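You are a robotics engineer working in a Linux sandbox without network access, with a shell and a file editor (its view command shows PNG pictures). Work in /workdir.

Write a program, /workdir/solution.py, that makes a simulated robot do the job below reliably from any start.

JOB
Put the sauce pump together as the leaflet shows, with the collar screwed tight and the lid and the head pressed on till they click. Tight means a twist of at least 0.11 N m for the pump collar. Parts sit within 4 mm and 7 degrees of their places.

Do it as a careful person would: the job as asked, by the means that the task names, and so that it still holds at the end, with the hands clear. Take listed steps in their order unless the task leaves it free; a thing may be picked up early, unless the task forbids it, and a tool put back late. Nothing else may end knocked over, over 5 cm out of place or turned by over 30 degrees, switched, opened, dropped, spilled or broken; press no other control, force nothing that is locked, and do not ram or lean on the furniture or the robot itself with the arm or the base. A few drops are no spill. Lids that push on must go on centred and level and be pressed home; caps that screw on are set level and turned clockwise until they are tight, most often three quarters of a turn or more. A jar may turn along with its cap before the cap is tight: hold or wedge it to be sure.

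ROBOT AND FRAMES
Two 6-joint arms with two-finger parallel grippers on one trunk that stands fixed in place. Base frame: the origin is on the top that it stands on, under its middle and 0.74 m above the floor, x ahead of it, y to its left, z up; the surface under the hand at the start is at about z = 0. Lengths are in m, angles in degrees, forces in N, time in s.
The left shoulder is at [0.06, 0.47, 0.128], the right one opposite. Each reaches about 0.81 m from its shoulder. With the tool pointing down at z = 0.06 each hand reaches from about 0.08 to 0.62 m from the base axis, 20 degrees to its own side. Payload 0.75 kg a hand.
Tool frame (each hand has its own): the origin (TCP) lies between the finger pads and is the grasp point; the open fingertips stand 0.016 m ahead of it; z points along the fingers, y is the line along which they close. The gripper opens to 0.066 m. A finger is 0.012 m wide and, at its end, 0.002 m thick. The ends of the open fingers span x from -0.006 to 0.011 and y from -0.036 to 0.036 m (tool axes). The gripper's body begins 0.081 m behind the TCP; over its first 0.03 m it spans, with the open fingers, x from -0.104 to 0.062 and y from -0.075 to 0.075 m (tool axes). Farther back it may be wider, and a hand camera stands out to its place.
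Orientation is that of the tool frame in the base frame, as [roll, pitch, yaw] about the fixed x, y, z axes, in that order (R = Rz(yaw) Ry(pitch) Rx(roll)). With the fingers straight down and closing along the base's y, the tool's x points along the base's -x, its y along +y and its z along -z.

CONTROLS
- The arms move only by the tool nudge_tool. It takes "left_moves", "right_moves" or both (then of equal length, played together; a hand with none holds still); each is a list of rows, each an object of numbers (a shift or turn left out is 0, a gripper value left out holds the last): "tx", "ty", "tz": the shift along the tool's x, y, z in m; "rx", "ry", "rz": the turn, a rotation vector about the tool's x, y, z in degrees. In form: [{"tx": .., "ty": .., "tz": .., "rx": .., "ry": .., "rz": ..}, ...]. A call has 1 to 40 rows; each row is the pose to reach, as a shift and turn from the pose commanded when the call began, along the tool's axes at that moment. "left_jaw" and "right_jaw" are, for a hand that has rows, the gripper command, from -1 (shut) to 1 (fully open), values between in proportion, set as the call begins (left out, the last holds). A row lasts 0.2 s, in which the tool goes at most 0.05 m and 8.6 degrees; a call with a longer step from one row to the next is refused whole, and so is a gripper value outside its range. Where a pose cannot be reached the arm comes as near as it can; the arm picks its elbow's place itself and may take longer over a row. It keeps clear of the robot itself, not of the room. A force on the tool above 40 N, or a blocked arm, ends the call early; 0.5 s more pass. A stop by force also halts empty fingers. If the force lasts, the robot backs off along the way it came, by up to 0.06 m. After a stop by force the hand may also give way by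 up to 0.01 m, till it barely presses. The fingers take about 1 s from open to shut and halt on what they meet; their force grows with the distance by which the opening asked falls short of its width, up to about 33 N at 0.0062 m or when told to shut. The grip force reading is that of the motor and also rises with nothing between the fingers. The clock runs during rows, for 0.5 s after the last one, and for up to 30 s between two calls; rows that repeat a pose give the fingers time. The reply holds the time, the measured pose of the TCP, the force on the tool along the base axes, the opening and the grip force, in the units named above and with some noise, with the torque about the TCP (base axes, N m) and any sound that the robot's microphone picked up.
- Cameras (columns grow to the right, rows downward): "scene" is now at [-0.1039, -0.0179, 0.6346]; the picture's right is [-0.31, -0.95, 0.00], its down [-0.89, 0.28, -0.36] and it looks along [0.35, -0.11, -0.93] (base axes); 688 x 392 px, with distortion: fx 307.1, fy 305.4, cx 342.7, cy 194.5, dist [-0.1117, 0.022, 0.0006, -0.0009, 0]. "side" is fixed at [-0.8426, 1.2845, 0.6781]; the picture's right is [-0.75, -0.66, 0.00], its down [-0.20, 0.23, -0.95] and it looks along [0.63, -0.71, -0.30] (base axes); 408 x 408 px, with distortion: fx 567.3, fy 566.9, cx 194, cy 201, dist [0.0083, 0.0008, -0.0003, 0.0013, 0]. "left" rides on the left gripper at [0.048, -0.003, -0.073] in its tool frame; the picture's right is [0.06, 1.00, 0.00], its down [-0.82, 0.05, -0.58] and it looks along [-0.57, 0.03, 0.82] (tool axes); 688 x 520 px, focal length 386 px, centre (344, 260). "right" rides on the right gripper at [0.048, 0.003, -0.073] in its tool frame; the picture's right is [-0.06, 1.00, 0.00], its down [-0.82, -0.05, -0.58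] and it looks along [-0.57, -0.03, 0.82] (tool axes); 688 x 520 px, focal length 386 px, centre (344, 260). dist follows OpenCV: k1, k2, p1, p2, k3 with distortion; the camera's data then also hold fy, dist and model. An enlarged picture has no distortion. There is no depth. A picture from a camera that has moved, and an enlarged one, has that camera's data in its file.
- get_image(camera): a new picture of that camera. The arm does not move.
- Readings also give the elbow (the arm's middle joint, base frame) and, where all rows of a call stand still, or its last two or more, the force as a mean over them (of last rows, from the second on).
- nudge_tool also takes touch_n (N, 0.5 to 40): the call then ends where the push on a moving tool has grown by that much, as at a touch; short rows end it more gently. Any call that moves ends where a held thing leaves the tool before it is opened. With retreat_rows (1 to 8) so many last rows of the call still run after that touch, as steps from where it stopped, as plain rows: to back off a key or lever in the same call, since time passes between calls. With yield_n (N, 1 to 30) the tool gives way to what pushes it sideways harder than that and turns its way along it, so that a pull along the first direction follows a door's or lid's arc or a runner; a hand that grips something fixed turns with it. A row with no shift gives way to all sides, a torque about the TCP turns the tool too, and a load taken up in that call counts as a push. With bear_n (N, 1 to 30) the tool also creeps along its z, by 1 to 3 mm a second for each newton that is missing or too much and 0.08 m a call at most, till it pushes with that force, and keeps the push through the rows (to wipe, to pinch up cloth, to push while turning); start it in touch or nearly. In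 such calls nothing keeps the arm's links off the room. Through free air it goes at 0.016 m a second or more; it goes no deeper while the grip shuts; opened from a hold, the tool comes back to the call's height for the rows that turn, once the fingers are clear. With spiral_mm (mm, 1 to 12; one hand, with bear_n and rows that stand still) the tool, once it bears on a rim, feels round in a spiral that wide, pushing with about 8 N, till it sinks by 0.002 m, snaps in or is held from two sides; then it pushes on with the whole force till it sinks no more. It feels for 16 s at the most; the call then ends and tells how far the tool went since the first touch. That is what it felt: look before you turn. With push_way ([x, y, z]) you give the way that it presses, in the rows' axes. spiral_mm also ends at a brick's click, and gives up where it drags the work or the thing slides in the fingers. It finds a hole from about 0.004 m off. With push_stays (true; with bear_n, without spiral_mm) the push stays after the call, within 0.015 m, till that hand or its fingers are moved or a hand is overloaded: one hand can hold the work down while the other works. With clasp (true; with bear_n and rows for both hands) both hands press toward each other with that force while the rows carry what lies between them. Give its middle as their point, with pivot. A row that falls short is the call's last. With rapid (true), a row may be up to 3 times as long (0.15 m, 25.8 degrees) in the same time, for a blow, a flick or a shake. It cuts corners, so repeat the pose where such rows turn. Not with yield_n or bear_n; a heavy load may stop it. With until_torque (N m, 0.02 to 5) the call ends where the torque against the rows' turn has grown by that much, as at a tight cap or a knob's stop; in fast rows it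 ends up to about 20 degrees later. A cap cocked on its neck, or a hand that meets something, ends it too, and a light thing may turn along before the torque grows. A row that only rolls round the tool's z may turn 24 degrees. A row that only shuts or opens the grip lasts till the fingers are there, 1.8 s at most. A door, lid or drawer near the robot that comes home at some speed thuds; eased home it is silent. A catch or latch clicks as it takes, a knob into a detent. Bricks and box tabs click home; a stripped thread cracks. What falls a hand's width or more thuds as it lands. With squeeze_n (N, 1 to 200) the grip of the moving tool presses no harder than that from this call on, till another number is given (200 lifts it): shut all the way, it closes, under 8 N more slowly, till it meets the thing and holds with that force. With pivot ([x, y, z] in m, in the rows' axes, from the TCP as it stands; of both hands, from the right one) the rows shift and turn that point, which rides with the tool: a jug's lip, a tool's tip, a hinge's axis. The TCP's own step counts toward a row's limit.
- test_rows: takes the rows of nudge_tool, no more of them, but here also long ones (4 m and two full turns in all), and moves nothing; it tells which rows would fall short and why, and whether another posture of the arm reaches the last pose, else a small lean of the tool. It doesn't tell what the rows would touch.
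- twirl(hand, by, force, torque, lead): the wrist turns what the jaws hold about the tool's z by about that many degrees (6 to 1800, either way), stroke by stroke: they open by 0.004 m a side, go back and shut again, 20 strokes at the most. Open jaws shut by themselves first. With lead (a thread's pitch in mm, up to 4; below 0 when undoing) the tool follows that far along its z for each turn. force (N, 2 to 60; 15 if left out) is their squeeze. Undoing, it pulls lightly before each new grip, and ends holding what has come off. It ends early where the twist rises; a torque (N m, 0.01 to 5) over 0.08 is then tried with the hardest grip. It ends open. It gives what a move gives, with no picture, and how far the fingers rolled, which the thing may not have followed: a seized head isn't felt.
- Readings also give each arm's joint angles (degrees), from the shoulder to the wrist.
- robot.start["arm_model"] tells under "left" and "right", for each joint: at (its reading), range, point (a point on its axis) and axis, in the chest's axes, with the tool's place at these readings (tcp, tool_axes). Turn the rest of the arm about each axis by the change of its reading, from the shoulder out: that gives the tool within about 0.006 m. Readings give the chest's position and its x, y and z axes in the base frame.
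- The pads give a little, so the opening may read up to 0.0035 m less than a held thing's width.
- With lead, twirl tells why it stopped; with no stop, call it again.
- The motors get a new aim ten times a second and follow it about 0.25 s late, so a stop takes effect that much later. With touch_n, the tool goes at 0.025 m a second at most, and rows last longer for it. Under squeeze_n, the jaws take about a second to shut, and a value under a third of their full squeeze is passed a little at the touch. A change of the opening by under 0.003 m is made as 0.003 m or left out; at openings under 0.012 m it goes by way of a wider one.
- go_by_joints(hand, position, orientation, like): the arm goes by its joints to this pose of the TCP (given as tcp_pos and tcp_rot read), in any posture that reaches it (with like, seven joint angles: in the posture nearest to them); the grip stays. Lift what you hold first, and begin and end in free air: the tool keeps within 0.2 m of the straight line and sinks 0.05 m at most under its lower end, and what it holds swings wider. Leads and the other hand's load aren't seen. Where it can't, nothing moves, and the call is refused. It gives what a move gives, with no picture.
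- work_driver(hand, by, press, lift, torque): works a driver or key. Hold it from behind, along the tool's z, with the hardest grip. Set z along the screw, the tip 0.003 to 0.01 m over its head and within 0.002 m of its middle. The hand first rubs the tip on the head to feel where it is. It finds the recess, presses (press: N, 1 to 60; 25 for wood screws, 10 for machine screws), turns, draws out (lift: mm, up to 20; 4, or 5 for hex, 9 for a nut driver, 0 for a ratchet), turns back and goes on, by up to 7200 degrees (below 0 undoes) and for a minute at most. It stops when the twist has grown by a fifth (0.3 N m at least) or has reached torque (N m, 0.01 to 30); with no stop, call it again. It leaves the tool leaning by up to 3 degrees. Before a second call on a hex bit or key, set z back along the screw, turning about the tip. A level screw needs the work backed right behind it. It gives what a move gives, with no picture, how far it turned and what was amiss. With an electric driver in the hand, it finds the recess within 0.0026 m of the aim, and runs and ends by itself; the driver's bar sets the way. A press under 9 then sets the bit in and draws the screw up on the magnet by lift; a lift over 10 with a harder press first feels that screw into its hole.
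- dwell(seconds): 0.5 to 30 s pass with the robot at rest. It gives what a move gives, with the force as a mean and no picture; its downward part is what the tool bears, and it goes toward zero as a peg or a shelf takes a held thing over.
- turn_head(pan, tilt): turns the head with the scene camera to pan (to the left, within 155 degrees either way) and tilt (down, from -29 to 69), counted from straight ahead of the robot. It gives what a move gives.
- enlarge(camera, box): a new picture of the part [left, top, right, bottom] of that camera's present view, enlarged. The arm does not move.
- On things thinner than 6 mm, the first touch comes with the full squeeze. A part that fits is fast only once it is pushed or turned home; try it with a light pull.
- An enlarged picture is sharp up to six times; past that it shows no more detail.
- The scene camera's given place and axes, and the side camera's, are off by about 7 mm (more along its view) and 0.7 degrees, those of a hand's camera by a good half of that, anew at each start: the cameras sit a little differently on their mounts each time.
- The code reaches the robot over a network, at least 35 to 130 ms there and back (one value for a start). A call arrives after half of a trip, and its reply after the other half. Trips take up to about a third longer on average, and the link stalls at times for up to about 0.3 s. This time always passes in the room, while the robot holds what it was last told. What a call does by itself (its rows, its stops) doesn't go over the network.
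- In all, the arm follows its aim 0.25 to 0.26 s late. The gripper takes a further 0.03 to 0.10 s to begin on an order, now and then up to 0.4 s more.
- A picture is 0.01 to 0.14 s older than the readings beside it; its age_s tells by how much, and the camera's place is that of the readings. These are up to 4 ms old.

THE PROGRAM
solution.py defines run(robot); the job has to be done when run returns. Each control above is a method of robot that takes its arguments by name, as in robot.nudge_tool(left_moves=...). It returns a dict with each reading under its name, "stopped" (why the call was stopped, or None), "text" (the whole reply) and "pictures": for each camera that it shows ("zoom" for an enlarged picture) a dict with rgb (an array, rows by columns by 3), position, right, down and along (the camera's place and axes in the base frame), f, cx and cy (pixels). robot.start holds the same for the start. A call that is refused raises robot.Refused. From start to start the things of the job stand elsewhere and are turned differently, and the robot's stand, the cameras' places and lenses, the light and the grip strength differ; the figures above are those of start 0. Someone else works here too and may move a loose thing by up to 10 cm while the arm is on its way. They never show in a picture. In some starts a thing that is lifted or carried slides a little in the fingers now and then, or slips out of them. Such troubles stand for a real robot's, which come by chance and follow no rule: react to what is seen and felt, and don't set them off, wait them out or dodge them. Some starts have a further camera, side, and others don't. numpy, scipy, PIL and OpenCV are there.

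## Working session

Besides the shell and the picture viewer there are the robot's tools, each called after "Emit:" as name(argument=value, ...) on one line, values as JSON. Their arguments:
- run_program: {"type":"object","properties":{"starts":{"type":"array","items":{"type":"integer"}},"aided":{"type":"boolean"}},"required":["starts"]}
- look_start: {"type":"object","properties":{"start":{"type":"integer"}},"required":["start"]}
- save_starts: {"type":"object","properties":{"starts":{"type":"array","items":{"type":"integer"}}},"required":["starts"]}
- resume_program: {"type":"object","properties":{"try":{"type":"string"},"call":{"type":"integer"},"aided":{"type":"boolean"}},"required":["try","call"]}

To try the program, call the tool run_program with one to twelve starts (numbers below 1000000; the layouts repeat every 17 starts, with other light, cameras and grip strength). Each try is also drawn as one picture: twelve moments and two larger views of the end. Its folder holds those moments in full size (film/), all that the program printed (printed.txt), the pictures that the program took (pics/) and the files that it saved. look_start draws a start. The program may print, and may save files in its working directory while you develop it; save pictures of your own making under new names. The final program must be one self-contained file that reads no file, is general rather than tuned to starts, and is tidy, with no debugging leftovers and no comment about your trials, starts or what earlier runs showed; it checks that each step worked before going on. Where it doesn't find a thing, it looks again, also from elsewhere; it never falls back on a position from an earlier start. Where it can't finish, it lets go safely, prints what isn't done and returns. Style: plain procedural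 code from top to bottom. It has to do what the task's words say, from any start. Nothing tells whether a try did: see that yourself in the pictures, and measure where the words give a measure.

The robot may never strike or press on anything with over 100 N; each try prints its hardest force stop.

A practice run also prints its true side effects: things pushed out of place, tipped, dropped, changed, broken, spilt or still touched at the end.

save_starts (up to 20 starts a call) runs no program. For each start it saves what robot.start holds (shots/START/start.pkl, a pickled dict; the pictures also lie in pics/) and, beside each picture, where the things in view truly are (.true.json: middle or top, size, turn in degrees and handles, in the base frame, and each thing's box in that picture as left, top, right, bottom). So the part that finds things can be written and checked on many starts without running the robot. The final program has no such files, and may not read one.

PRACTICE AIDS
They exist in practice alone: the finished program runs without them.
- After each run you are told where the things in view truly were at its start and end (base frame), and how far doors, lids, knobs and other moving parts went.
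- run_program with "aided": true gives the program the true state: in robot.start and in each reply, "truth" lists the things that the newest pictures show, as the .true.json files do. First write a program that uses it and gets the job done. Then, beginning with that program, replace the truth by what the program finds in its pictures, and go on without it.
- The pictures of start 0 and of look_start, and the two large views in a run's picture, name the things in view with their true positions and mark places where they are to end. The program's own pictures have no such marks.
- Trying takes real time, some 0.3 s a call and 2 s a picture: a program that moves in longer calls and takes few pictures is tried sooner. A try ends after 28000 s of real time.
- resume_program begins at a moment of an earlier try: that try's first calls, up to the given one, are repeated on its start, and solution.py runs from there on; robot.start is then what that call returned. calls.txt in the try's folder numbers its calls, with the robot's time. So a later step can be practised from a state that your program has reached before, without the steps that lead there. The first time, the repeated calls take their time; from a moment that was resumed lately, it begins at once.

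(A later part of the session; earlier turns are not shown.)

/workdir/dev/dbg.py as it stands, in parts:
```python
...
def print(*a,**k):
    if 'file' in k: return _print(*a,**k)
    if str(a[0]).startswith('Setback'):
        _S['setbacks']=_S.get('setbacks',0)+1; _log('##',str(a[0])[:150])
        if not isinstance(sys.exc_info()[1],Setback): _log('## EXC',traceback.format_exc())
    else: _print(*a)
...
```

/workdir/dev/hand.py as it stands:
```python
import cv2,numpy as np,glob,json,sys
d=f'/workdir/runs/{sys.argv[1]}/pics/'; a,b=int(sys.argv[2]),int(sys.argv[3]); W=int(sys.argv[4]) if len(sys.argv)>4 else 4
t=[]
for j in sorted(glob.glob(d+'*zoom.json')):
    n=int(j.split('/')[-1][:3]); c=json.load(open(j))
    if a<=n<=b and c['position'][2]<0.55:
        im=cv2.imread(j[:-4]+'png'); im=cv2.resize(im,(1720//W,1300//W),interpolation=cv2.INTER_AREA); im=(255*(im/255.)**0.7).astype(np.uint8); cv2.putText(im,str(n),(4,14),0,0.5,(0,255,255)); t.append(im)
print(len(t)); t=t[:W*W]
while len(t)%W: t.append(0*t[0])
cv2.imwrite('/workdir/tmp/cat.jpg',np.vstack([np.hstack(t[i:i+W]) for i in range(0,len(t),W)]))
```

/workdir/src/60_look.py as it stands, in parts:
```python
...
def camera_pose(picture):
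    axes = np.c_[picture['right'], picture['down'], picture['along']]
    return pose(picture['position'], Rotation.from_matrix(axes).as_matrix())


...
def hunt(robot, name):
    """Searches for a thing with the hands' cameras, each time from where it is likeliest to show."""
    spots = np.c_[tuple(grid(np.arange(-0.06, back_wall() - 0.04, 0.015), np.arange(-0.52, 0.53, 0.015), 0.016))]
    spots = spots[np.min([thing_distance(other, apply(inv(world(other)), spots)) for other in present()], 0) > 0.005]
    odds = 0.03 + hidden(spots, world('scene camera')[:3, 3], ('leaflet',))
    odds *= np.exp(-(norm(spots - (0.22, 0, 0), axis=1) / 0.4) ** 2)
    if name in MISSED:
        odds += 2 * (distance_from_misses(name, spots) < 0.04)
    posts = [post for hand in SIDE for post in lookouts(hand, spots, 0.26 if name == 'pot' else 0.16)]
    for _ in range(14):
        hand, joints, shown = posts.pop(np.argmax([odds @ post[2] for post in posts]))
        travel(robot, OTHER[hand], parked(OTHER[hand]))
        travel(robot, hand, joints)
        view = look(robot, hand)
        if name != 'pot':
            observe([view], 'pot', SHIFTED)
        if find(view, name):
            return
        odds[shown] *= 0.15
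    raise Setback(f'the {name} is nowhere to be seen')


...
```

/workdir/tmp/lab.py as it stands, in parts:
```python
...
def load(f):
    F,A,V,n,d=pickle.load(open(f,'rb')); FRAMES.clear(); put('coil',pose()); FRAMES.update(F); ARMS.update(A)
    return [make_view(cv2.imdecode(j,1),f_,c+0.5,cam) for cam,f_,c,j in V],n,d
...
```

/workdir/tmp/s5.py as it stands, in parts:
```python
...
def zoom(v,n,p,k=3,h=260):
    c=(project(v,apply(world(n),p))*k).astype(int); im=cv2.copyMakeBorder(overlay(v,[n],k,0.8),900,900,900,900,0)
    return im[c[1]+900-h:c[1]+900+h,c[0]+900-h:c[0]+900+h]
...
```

```bash
cd /workdir; sed -i "s/0.26 if name == 'pot' else 0.16/0.26 if name == 'pot' else 0.18/" src/60_look.py; python3 build.py; python3 tmp/huntsim.py | cut -c1-120; python3 - <<'E'
import glob,json,cv2,numpy as np
L=[]
for j in sorted(glob.glob('/workdir/runs/032_start411/pics/*zoom.json')):
    n=int(j.split('/')[-1][:3]); c=json.load(open(j))
    if n>570 and (c['position'][2]<0.55 or c['f']>1300): L.append((n,j)); print(n,int(c['f']),[round(x,2) for x in c['position']],end='; ')
t=[]
for n,j in L[-20:]:
    im=cv2.imread(j[:-4]+'png'); im=cv2.resize(im,(344,int(im.shape[0]/2)),interpolation=cv2.INTER_AREA); o=np.zeros((260,344,3),np.uint8); o[:im.shape[0]]=(255*(im/255.)**0.7).astype(np.uint8)[:260]; cv2.putText(o,str(n),(4,14),0,0.5,(0,255,255)); t.append(o)
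cv2.imwrite('/workdir/tmp/cat.jpg',np.vstack([np.hstack(t[i:i+5]) for i in range(0,20,5)]))
E
```

```text
030_start204 looks [14, 28, 42] ball0 5 hidden<=3/6/1st/all 0.83 0.97 0.97 0.97 open 0.48 0.93 1.00 1.00 3s
031_start221 looks [14, 28, 42] ball0 5 hidden<=3/6/1st/all 0.88 1.00 1.00 1.00 open 0.45 0.87 0.99 0.99 3s
027_start170 looks [14, 28, 42] ball0 2 hidden<=3/6/1st/all 0.99 1.00 1.00 1.00 open 0.52 0.83 1.00 1.00 3s
031_start245 looks [14, 28, 42] ball0 2 hidden<=3/6/1st/all 0.97 0.97 0.97 0.97 open 0.80 0.91 0.99 1.00 2s
031_start220 looks [14, 28, 42] ball0 5 hidden<=3/6/1st/all 0.93 0.96 0.96 0.99 open 0.35 0.78 1.00 1.00 3s
031_start218 looks [14, 28, 42] ball0 1 hidden<=3/6/1st/all 0.92 0.96 0.97 0.98 open 0.54 0.86 1.00 1.00 3s
584 1517 [-0.09, -0.0, 0.64]; 585 588 [0.18, -0.19, 0.34]; 586 573 [0.23, 0.12, 0.35]; 602 385 [0.3, 0.11, 0.23]; 605 385 [0.28, -0.18, 0.23]; 608 385 [0.11, 0.24, 0.15]; 610 385 [0.1, 0.24, 0.14]; 614 385 [0.1, 0.27, 0.11]; 617 385 [0.1, 0.27, 0.16]; 621 385 [0.27, 0.14, 0.23]; 622 385 [0.33, -0.09, 0.16]; 624 385 [0.27, 0.14, 0.23]; 625 385 [0.31, -0.05, 0.16]; 630 385 [0.27, 0.14, 0.23]; 631 385 [0.3, -0.01, 0.14]; 638 385 [0.3, -0.01, 0.14]; 641 460 [0.25, -0.06, 0.35]; 642 1536 [-0.09, -0.0, 0.64]; 643 890 [0.23, 0.16, 0.36]; 647 397 [0.25, -0.06, 0.33]; 648 1517 [-0.09, -0.0, 0.64]; 649 864 [0.23, 0.16, 0.36]; 653 387 [0.25, -0.06, 0.33]; 654 1517 [-0.09, -0.0, 0.64]; 655 867 [0.23, 0.16, 0.36]; 663 1517 [-0.09, -0.0, 0.64]; 664 862 [0.23, 0.16, 0.36]; 665 576 [0.18, -0.19, 0.34]; 
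```

View /workdir/tmp/cat.jpg

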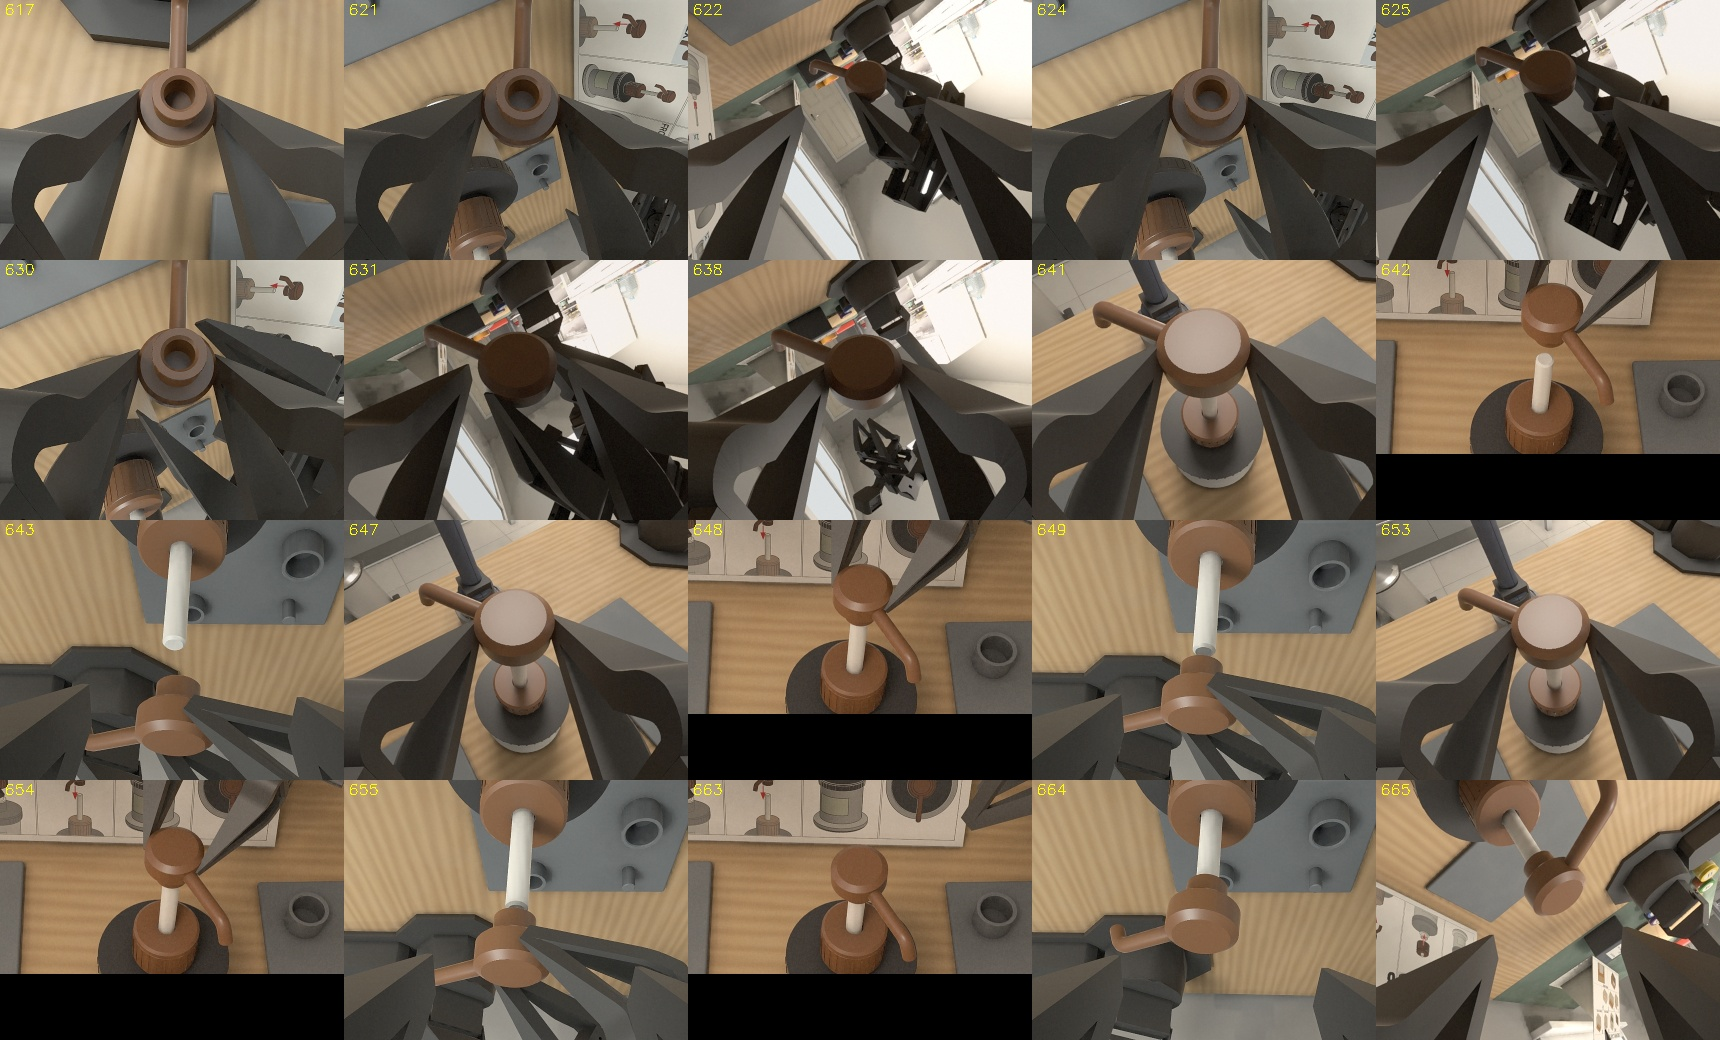

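```bash
cd /workdir && ls && md5sum solution.py keep/final_032.py && wc -l src/*.py && diff -r src src_v31 | head -150
```

```text
build.py
dev
keep
pics
runs
shots
solution.py
src
src_v20
src_v21
src_v24
src_v27
src_v29
src_v31
start0
tmp
63a57f6dcf2b85866c453c63d4c1a9d0  solution.py
63a57f6dcf2b85866c453c63d4c1a9d0  keep/final_032.py
   23 src/00_head.py
  222 src/10_geometry.py
   85 src/20_arm.py
  266 src/30_vision.py
  197 src/40_find.py
  176 src/50_motion.py
   93 src/55_paths.py
  259 src/60_look.py
  167 src/70_grasp.py
  158 src/80_take.py
  224 src/85_insert.py
   96 src/90_run.py
 1966 total
diff -r src/60_look.py src_v31/60_look.py
190,206d189
< def lookouts(hand, spots, lowest):
<     """Random postures in which a hand looks down from above a height, each with the spots that it shows well."""
<     q = RNG.uniform(np.maximum(LOWEST + 5 * DEG, -1.6), np.minimum(HIGHEST - 5 * DEG, [1.6, 2, 3, 1, 2, 1.6]), (20000, 6))
<     tools = forward(hand, q)
<     over_table = (tools[:, 0, 3] > 0) & (np.abs(tools[:, 1, 3]) < 0.45)
<     q = q[over_table & (np.abs(tools[:, 2, 3] - lowest - 0.04) < 0.04) & (tools[:, 2, 2] < -0.6)][:400]
<     posts = []
<     for joints in q[clearance(hand, q, FULL_WIDTH) > 0.035][:150]:
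<         camera = forward(hand, joints) @ FRAMES[hand + ' camera'][1]
<         local = apply(inv(camera), spots)
<         shown = (norm(local, axis=1) < 0.42) & np.all(np.abs(local[:, :2]) < local[:, 2:] * [0.75, 0.55], 1)
<         centres, radii = arm_spheres(hand, joints, ARMS[hand]['width'])
<         shown[shown] = ~hidden(spots[shown], camera[:3, 3], (), [(centres, radii + 3 * MM)])
<         posts.append((hand, joints, shown))
<     return posts
< 
< 
208,209c191,192
<     """Searches for a thing with the hands' cameras, each time from where it is likeliest to show."""
<     spots = np.c_[tuple(grid(np.arange(-0.06, back_wall() - 0.04, 0.015), np.arange(-0.52, 0.53, 0.015), 0.016))]
---
>     """Searches for a thing with the hands' cameras, first where the scene camera cannot see."""
>     spots = np.c_[tuple(grid(np.arange(-0.06, back_wall() - 0.04, 0.02), np.arange(-0.52, 0.53, 0.02), 0.016))]
211,212c194
<     odds = 0.03 + hidden(spots, world('scene camera')[:3, 3], ('leaflet',))
<     odds *= np.exp(-(norm(spots - (0.22, 0, 0), axis=1) / 0.4) ** 2)
---
>     odds = (0.15 + hidden(spots, world('scene camera')[:3, 3])) * np.exp(-(norm(spots - (0.22, 0, 0), axis=1) / 0.3) ** 2)
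214,215c196,197
<         odds += 2 * (distance_from_misses(name, spots) < 0.04)
<     posts = [post for hand in SIDE for post in lookouts(hand, spots, 0.26 if name == 'pot' else 0.18)]
---
>         odds += 5 * (distance_from_misses(name, spots) < 0.04)
>     nearness = np.exp(-(cdist(spots, spots) / 0.07) ** 2)
217,225c199,212
<         hand, joints, shown = posts.pop(np.argmax([odds @ post[2] for post in posts]))
<         travel(robot, OTHER[hand], parked(OTHER[hand]))
<         travel(robot, hand, joints)
<         view = look(robot, hand)
<         if name != 'pot':
<             observe([view], 'pot', SHIFTED)
<         if find(view, name):
<             return
<         odds[shown] *= 0.15
---
>         best = (nearness @ odds).argmax()
>         for hand in sorted(SIDE, key=lambda hand: -SIDE[hand] * spots[best, 1]):
>             travel(robot, OTHER[hand], parked(OTHER[hand]))
>             if post_camera(robot, hand, spots[best], (0.26, 0.32), (55, 70, 85), lambda eyes: -2 * eyes[:, 0]):
>                 view = look(robot, hand)
>                 if 'pot' in FRAMES and name != 'pot':
>                     observe([view], 'pot', SHIFTED)
>                 if find(view, name):
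>                     return
>                 pixels = project(view, spots)
>                 inside = np.all((pixels > 40) & (pixels < view['size'] - 40), 1)
>                 odds[inside & ~hidden(spots, world(view['camera'])[:3, 3])] *= 0.1
>                 break
>         odds *= 1 - 0.7 * nearness[best]
```

```bash
cd /workdir && ls runs/032_start411 && grep -n "##\|head" runs/032_start411/printed.txt | head -40; python3 dev/hand.py 032_start411 540 590 4
```

```text
calls.txt
film
film.png
pics
printed.txt
solution.py
1:Setback: the head does not sit in its place
10
```

View /workdir/tmp/cat.jpg

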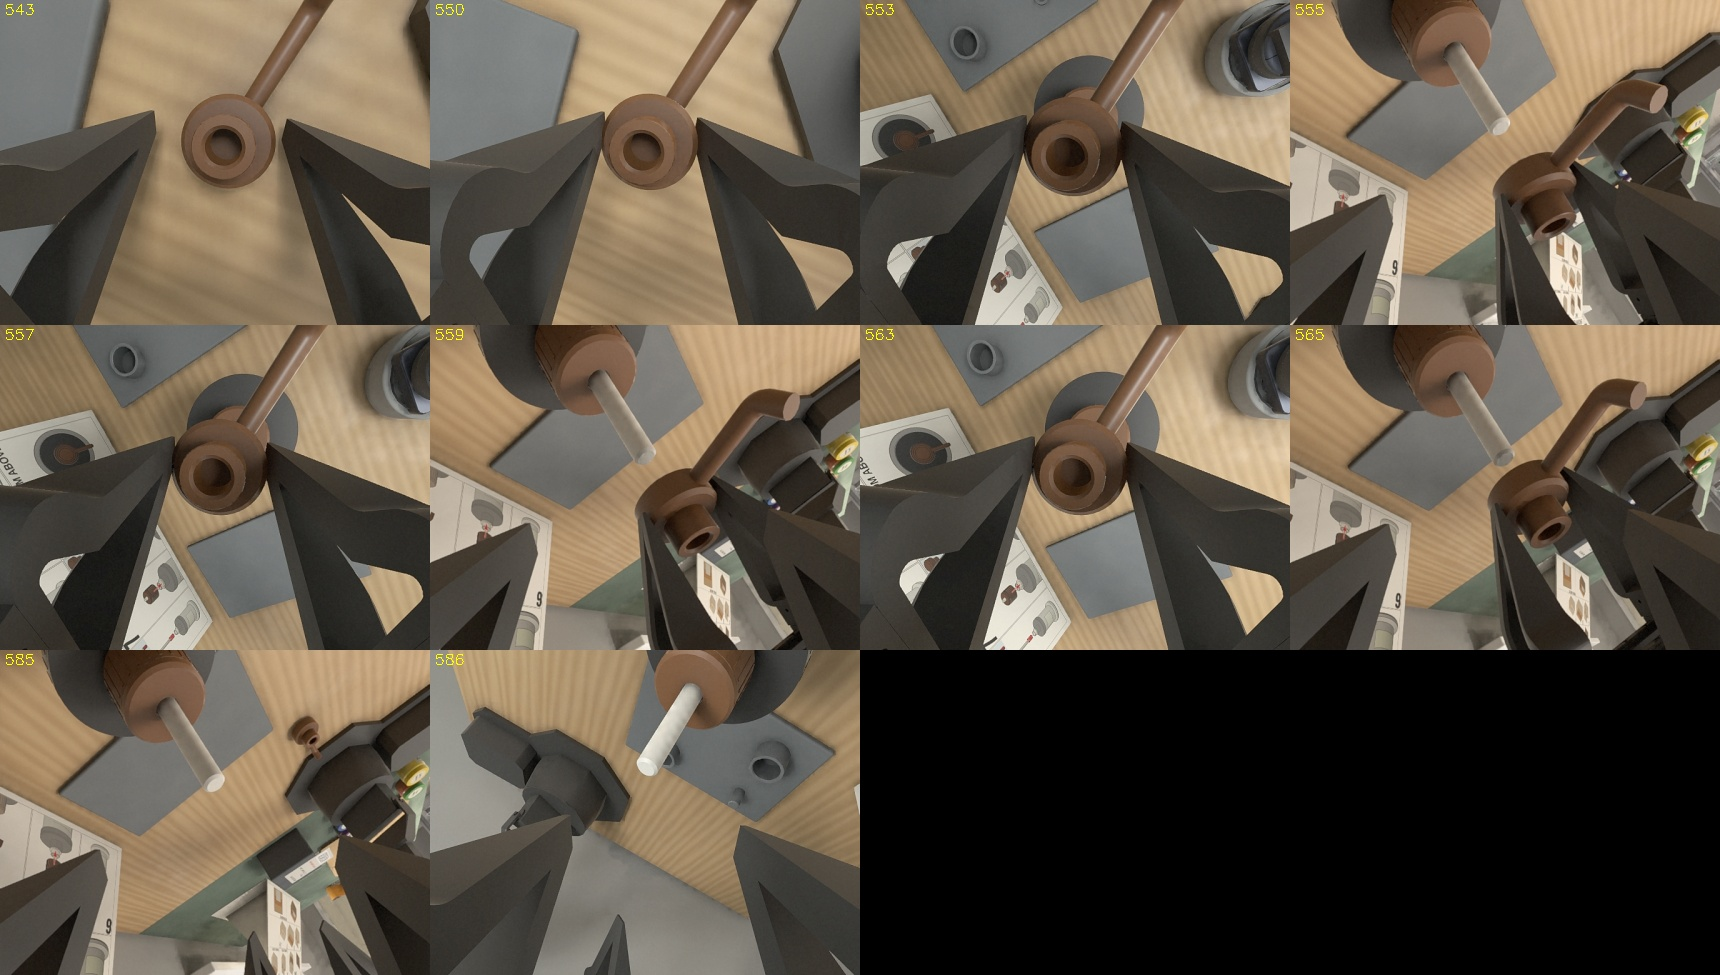

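```bash
cd /workdir && cat src/85_insert.py src/90_run.py
```

```text
# ---------------------------------------------------------------- putting in

GAP = 5 * MM  # at which a part is lined up above its place
PAST_FLANGE = 54 * MM  # the opening through which the barrel's flange slips
TIGHT_HEIGHT = 26.3 * MM  # of the screwed collar above the lid
WRIST_FRICTION = 0.16  # N m
TWIST = 0.22  # N m, twice what is asked for


def mouth_of(name):
    return apply(world(FITS[name][0]), FITS[name][1] * MM * UP)


def views_of_mouth(robot, name, cameras):
    return [look(robot, camera, mouth_of(name), 0.09 if name == 'lid' else 0.06) for camera in cameras]


def post_viewer(robot, hand, name):
    """Sets a free hand to watch the place of a part from the side, or parks it; gives a list with its camera, or none."""
    place = mouth_of(name) + GAP * UP
    ahead = unit((place - world('scene camera')[:3, 3]) * [1, 1, 0])
    if post_camera(robot, hand, place, (0.19, 0.24, 0.3), (15, 25, 35),
                   lambda eyes: 0.8 * np.abs(unit(eyes - place) @ ahead) + 4 * norm(eyes - place, axis=1).clip(0.24)):
        return [hand]
    travel(robot, hand, parked(hand))
    return []


def watch(robot, name, cameras):
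    """Brings the poses of a held part and of its place up to date."""
    guide = FITS[name][0]
    wobble = {} if guide == 'pot' else {guide: ((0.5, 0.5, 0.7), (0.3, 0.3, 0))}
    shown = observe(views_of_mouth(robot, name, cameras), name, doubt_of(name), wobble)
    if shown[name].max() < SEEN:
        raise Setback(f'the {name} is not seen in the fingers')
    if shown['pot'].max() < WELL_SEEN:
        raise Setback('the pot is not where it was')


def aim(name, turn, depth):
    """The pose of the tool for a depth of the held part, and the part's nose in the tool's frame."""
    upright = inv(turn @ grip_of(name))
    return seat(name, depth) @ inv(upright), apply(upright, FITS[name][2] * MM * UP)


def line_up(robot, name, turn, cameras):
    """Brings the nose of a held part exactly over its place, looking again after each move."""
    hand = holder(name)
    for _ in range(8):
        watch(robot, name, cameras)
        error = miss(hand, *aim(name, turn, -GAP))
        if norm(error[:2]) < 1.1 * MM and abs(error[2]) < 3.5 * MM and norm(error[3:]) < 2.2 * DEG:
            return
        if error[2] < -0.012:
            settle(robot, hand, *aim(name, turn, -GAP - 0.007), tolerances(UP, 2, 3, 2))
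        else:
            settle(robot, hand, *aim(name, turn, -GAP), tolerances(UP, 0.7, 2.5, 2))
    raise Setback(f'the {name} could not be lined up')


def sink(robot, name, turn, depth):
    """Lowers a held part and tells whether it got to the depth. The arm is soft, so a part that catches is not pushed hard."""
    hand, (tool, nose) = holder(name), aim(name, turn, depth)
    if miss(hand, tool, nose)[2] < -0.016:
        drive(robot, hand, straight(hand, tool), 0.005)
    for most in (0.016, 0.005):
        short = -miss(hand, tool, nose)[2]
        if short > 0.003:
            near = pose(max(short - most, 0) * UP) @ tool
            drive(robot, hand, [trim(hand, near, nose, tolerances(UP, 0.4, 2, 2))[0]], 0.006)
    return miss(hand, tool, nose)[2] > -0.0045


def press(robot, name):
    """Pushes a held part straight down, ever harder, till it clicks."""
    hand = holder(name)
    start = world(hand)
    for push in np.arange(6, 46, 2.5):
        tool = pose(np.r_[start[:2, 3], world(hand)[2, 3]], start[:3, :3])
        if name in CLICKED or drive(robot, hand, [inverse(hand, tool)], push=push, free=False)[hand + '_ft_force'][2] > 33:
            break
    drive(robot, hand, [ARMS[hand]['q']], free=False)


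def bring(robot, name):
    """Takes a held part to above its place, by way of the other hand if need be; gives the turn in which it goes in."""
    for _ in range(2):
        hand = holder(name)
        cost = placings(hand, name, grip_of(name), ARMS[hand]['width'])
        if np.isfinite(cost.min()):
            turn = turns(name)[cost.argmin()]
            travel(robot, hand, inverse(hand, aim(name, turn, hover_depth(name))[0]))
            return turn
        hand_over(robot, name)
    raise Setback(f'the {name} cannot be put in as it is held')


def insert(robot, name):
    """Lines a held part up with its place, lowers it and lets go."""
    turn, hand = bring(robot, name), holder(name)
    cameras = [hand, 'scene', *post_viewer(robot, OTHER[hand], name)]
    for _ in range(5):
        line_up(robot, name, turn, cameras)
        last = release_depth(name, turn @ grip_of(name), ARMS[hand]['width'])
        if sink(robot, name, turn, min(7 * MM, last)):
            break
    else:
        raise Setback(f'the {name} does not go in')
    if name in PRESSED:
        press(robot, name)
    elif last > 10 * MM:
        for depth in np.linspace(7 * MM, last, 2 + int(last / 0.026))[1:]:
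            watch(robot, name, cameras)
            if not sink(robot, name, turn, depth) and depth < last:
                raise Setback(f'the {name} sticks')
    leave(name)
    let_go(robot, hand, PAST_FLANGE if name == 'barrel' else 0)


def point_spout(robot):
    """Takes the head where it sits and, without lifting it, turns its spout over the label."""
    take(robot, 'head')
    hand = holder('head')
    settle(robot, hand, pose(world('head')[:3, 3], world('pot')[:3, :3]) @ grip_of('head'), 0 * UP, tolerances(UP, 4, 4, 1.5))
    leave('head')
    let_go(robot, hand)


def shows_in_bore(robot, name):
    """Looks straight down the barrel. Its bottom is dark; the ball covers a third of it, the spring most of the rest."""
    hand = min(SIDE, key=lambda hand: norm(shoulder_of(hand) - mouth_of(name)))
    travel(robot, OTHER[hand], parked(OTHER[hand]))
    posted = post_camera(robot, hand, mouth_of(name), (0.125, 0.14, 0.16), (90,))
    for _ in range(5 * posted):
        if observe([look(robot, hand)], 'pot', SHIFTED)['pot'][0] < SEEN:
            raise Setback('the pot is not where it was')
        above = world(hand + ' camera')[:3, 3] - mouth_of(name)
        if norm(above[:2]) < 0.005:
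            view = look(robot, hand, mouth_of(name), 0.02)
            disc = np.c_[tuple(grid(*[np.linspace(-9.5, 9.5, 96) * MM] * 2, 0))]
            column, row = project(view, mouth_of(name) + disc[norm(disc, axis=1) < 9.5 * MM]).round().astype(int).T
            light = cv2.GaussianBlur(view['rgb'][:, :, 1], (0, 0), 1.5)[row, column]
            dark = (light < 0.62 * np.median(light)).mean() * (9.5 / 11 * (1 + 0.115 / above[2])) ** 2
            return dark < (0.83 if name == 'ball' else 0.42)
        eye = FRAMES[hand + ' camera'][1][:3, 3]
        settle(robot, hand, pose(-above * [1, 1, 0]) @ world(hand), eye, tolerances(UP, 2, 5, 4))
    raise Setback('there is no view down the barrel')


def shows_at_mouth(robot, name):
    """Looks for a part from all sides, in its place and then where it was let go."""
    hands = sorted(SIDE, key=lambda hand: -norm(world(hand)[:3, 3] - mouth_of(name)))
    views = views_of_mouth(robot, name, ['scene'] + [camera for hand in hands for camera in post_viewer(robot, hand, name)])
    for start in (seat(name, FITS[name][3] * MM), world(name)):
        put(name, start, FITS[name][0])
        shown = observe(views, name, ((1, 1, 2.5), 1.2))
        if shown['pot'].max() < WELL_SEEN:
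            raise Setback('the pot is not where it was')
        if shown[name].max() > WELL_SEEN and np.median(shown[name]) > SEEN:
            return True
    return False


def is_seated(robot, name):
    """Looks whether a part that was let go over the pot sits in its place. If not, it is a loose thing again."""
    guide, _, _, way = FITS[name]
    inside = name in ('ball', 'spring')
    if inside:
        put(name, seat(name, way * MM), guide)
    shown = shows_in_bore(robot, name) if inside else shows_at_mouth(robot, name)
    off = twist_between(seat(name, way * MM), world(name))
    level = abs(off[2]) < (4 if name == 'plunger' else 2.5) * MM and lean(world(name)) < 5 * DEG
    near = shown and level and norm(off[:2]) < 5 * MM
    if name in PRESSED and name in CLICKED:
        return near and (name == 'lid' or abs(off[5]) < 4 * DEG)
    if near and name not in PRESSED:
        put(name, world(name), 'lid' if name == 'collar' else guide)
        return True
    put(name, world(name))
    if not shown:
        del FRAMES[name]
    return False


def screw_collar(robot):
    """Takes the collar from straight above and turns it clockwise, stroke by stroke, till it is tight."""
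    tools = world('lid') @ pose(0.06 * UP) @ pose(axes=spin(2, np.arange(0, 360, 10) * DEG) @ spin(1, np.pi))
    options = []
    for hand in SIDE:
        cost, q = strain(hand, np.stack([tools @ pose(-STANDOFF * UP), tools], 1))
        options += [(cost[i] + abs(q[i, 0, 5] + 50 * DEG), hand, i) for i in np.nonzero(np.isfinite(cost))[0]]
    if not options:
        raise Setback('the collar is out of reach')
    _, hand, i = min(options)
    travel(robot, OTHER[hand], parked(OTHER[hand]))
    set_jaws(robot, hand, FULL_WIDTH)
    travel(robot, hand, inverse(hand, tools[i] @ pose(-STANDOFF * UP)))
    tight = False
    for _ in range(16):
        for _ in range(2):
            views = [look(robot, hand), look(robot, 'scene', mouth_of('barrel'), 0.09)]
            if observe(views, 'collar', ((0.3, 0.3, 1), (0.5, 0.5, 0)))['collar'].max() < SEEN:
                raise Setback('the collar is not where it was')
            tool = pose(apply(world('lid'), 0.06 * UP), tools[i, :3, :3])
            near = norm(miss(hand, tool, 0 * UP)[:3]) < 0.008
            if not tight:
                settle(robot, hand, tool, 0 * UP, tolerances(UP, 1.5 if near else 2.5, 3, 2))
            if near:
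                break
        height = world('collar')[2, 3] - world('lid')[2, 3]
        if tight and height < TIGHT_HEIGHT + 1.5 * MM:
            return let_go(robot, hand)
        start = ARMS[hand]['q'][5]
        set_jaws(robot, hand, 0, squeeze_n=200)
        drive(robot, hand, [ARMS[hand]['q']], push=6, free=False)
        tight = bool(roll(robot, hand, 98, 2.5, until_torque=0.15)['stopped'])
        if tight:
            tight = any(roll(robot, hand, 0.7, 1)[hand + '_moment'][2] > WRIST_FRICTION + TWIST for _ in range(12))
        drive(robot, hand, [ARMS[hand]['q']], free=False)
        set_jaws(robot, hand, 0.06)
        roll(robot, hand, (start - ARMS[hand]['q'][5]) / DEG, 12)
    raise Setback('the collar does not get tight')


# ---------------------------------------------------------------- the job

ATTEMPTS = 10


def get_bearings(robot):
    """Finds all things, and shows the pot to each hand's camera to learn the errors of that arm."""
    for hand in SIDE:
        drive(robot, hand, [parked(hand)])
    survey(robot)
    for hand in SIDE:
        post_camera(robot, hand, apply(world('pot'), 0.06 * UP), (0.33,), (45, 55, 65))
        observe([look(robot, hand)], 'pot', SHIFTED)


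def install(robot, name):
    """One go at a part, from wherever it now is."""
    survey(robot)
    if any(holder(other) for other in FITS if other != name):
        clear_away(robot)
    if name not in family('pot'):
        if name == 'head':
            read_label(robot)
        if name not in FRAMES:
            hunt(robot, name)
        if name in MISSED and not holder(name):
            make_room(robot, name)
        if not holder(name):
            fetch(robot, name)
        insert(robot, name)
    elif name == 'head' and name in CLICKED and not is_seated(robot, name):
        park(robot)
        point_spout(robot)
    if not is_seated(robot, name):
        raise Setback(f'the {name} does not sit in its place')


def tighten(robot):
    survey(robot)
    screw_collar(robot)


def recover(robot):
    """After a setback: feels what each hand still holds, and takes the hands out of tight places."""
    note(robot.dwell(seconds=1.5))
    for hand in SIDE:
        for name in family(hand):
            if ARMS[hand]['width'] < 0.005 or name in CLICKED:
                leave(name)
                if not is_over_pot(name):
                    del FRAMES[name]
    for hand in sorted(SIDE, key=lambda hand: len(family(hand))):
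        for name in family(hand):
            find_in_fingers([look(robot, hand), look(robot, 'scene', middle_of(name), 0.1)], name)
            lift(robot, name)
        if not family(hand) and clearance(hand, ARMS[hand]['q'][None], ARMS[hand]['width'])[0] < 0.012:
            let_go(robot, hand)


def attempt(robot, step, *arguments):
    """Tells whether a step ran to its end. A refused call or a fit that breaks down is a setback like any other."""
    try:
        step(robot, *arguments)
    except (Setback, robot.Refused, ValueError, LookupError, cv2.error) as trouble:
        print(f'Setback: {trouble}')
        return False
    return True


def persist(robot, step, *arguments):
    """Tries a step till it has worked, now and then with empty hands; tells whether it did."""
    for count in range(1, ATTEMPTS + 1):
        if attempt(robot, step, *arguments):
            return True
        attempt(robot, recover)
        if count % 3 == 0:
            attempt(robot, clear_away)
    return False


def clear_away(robot):
    """Puts down whatever is still held and takes both hands away from the work."""
    for hand in SIDE:
        for name in family(hand):
            set_down(robot, name)
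    park(robot)


def run(robot):
    get_ready(robot)
    steps = [('finding the things', get_bearings)] + [(f'putting in the {name}', install, name) for name in FITS]
    steps.insert(-1, ('tightening the collar', tighten))
    while steps and persist(robot, *steps[0][1:]):
        steps.pop(0)
    persist(robot, clear_away)
    print('Not done: ' + ', '.join(step[0] for step in steps) if steps else 'The sauce pump is put together.')
```

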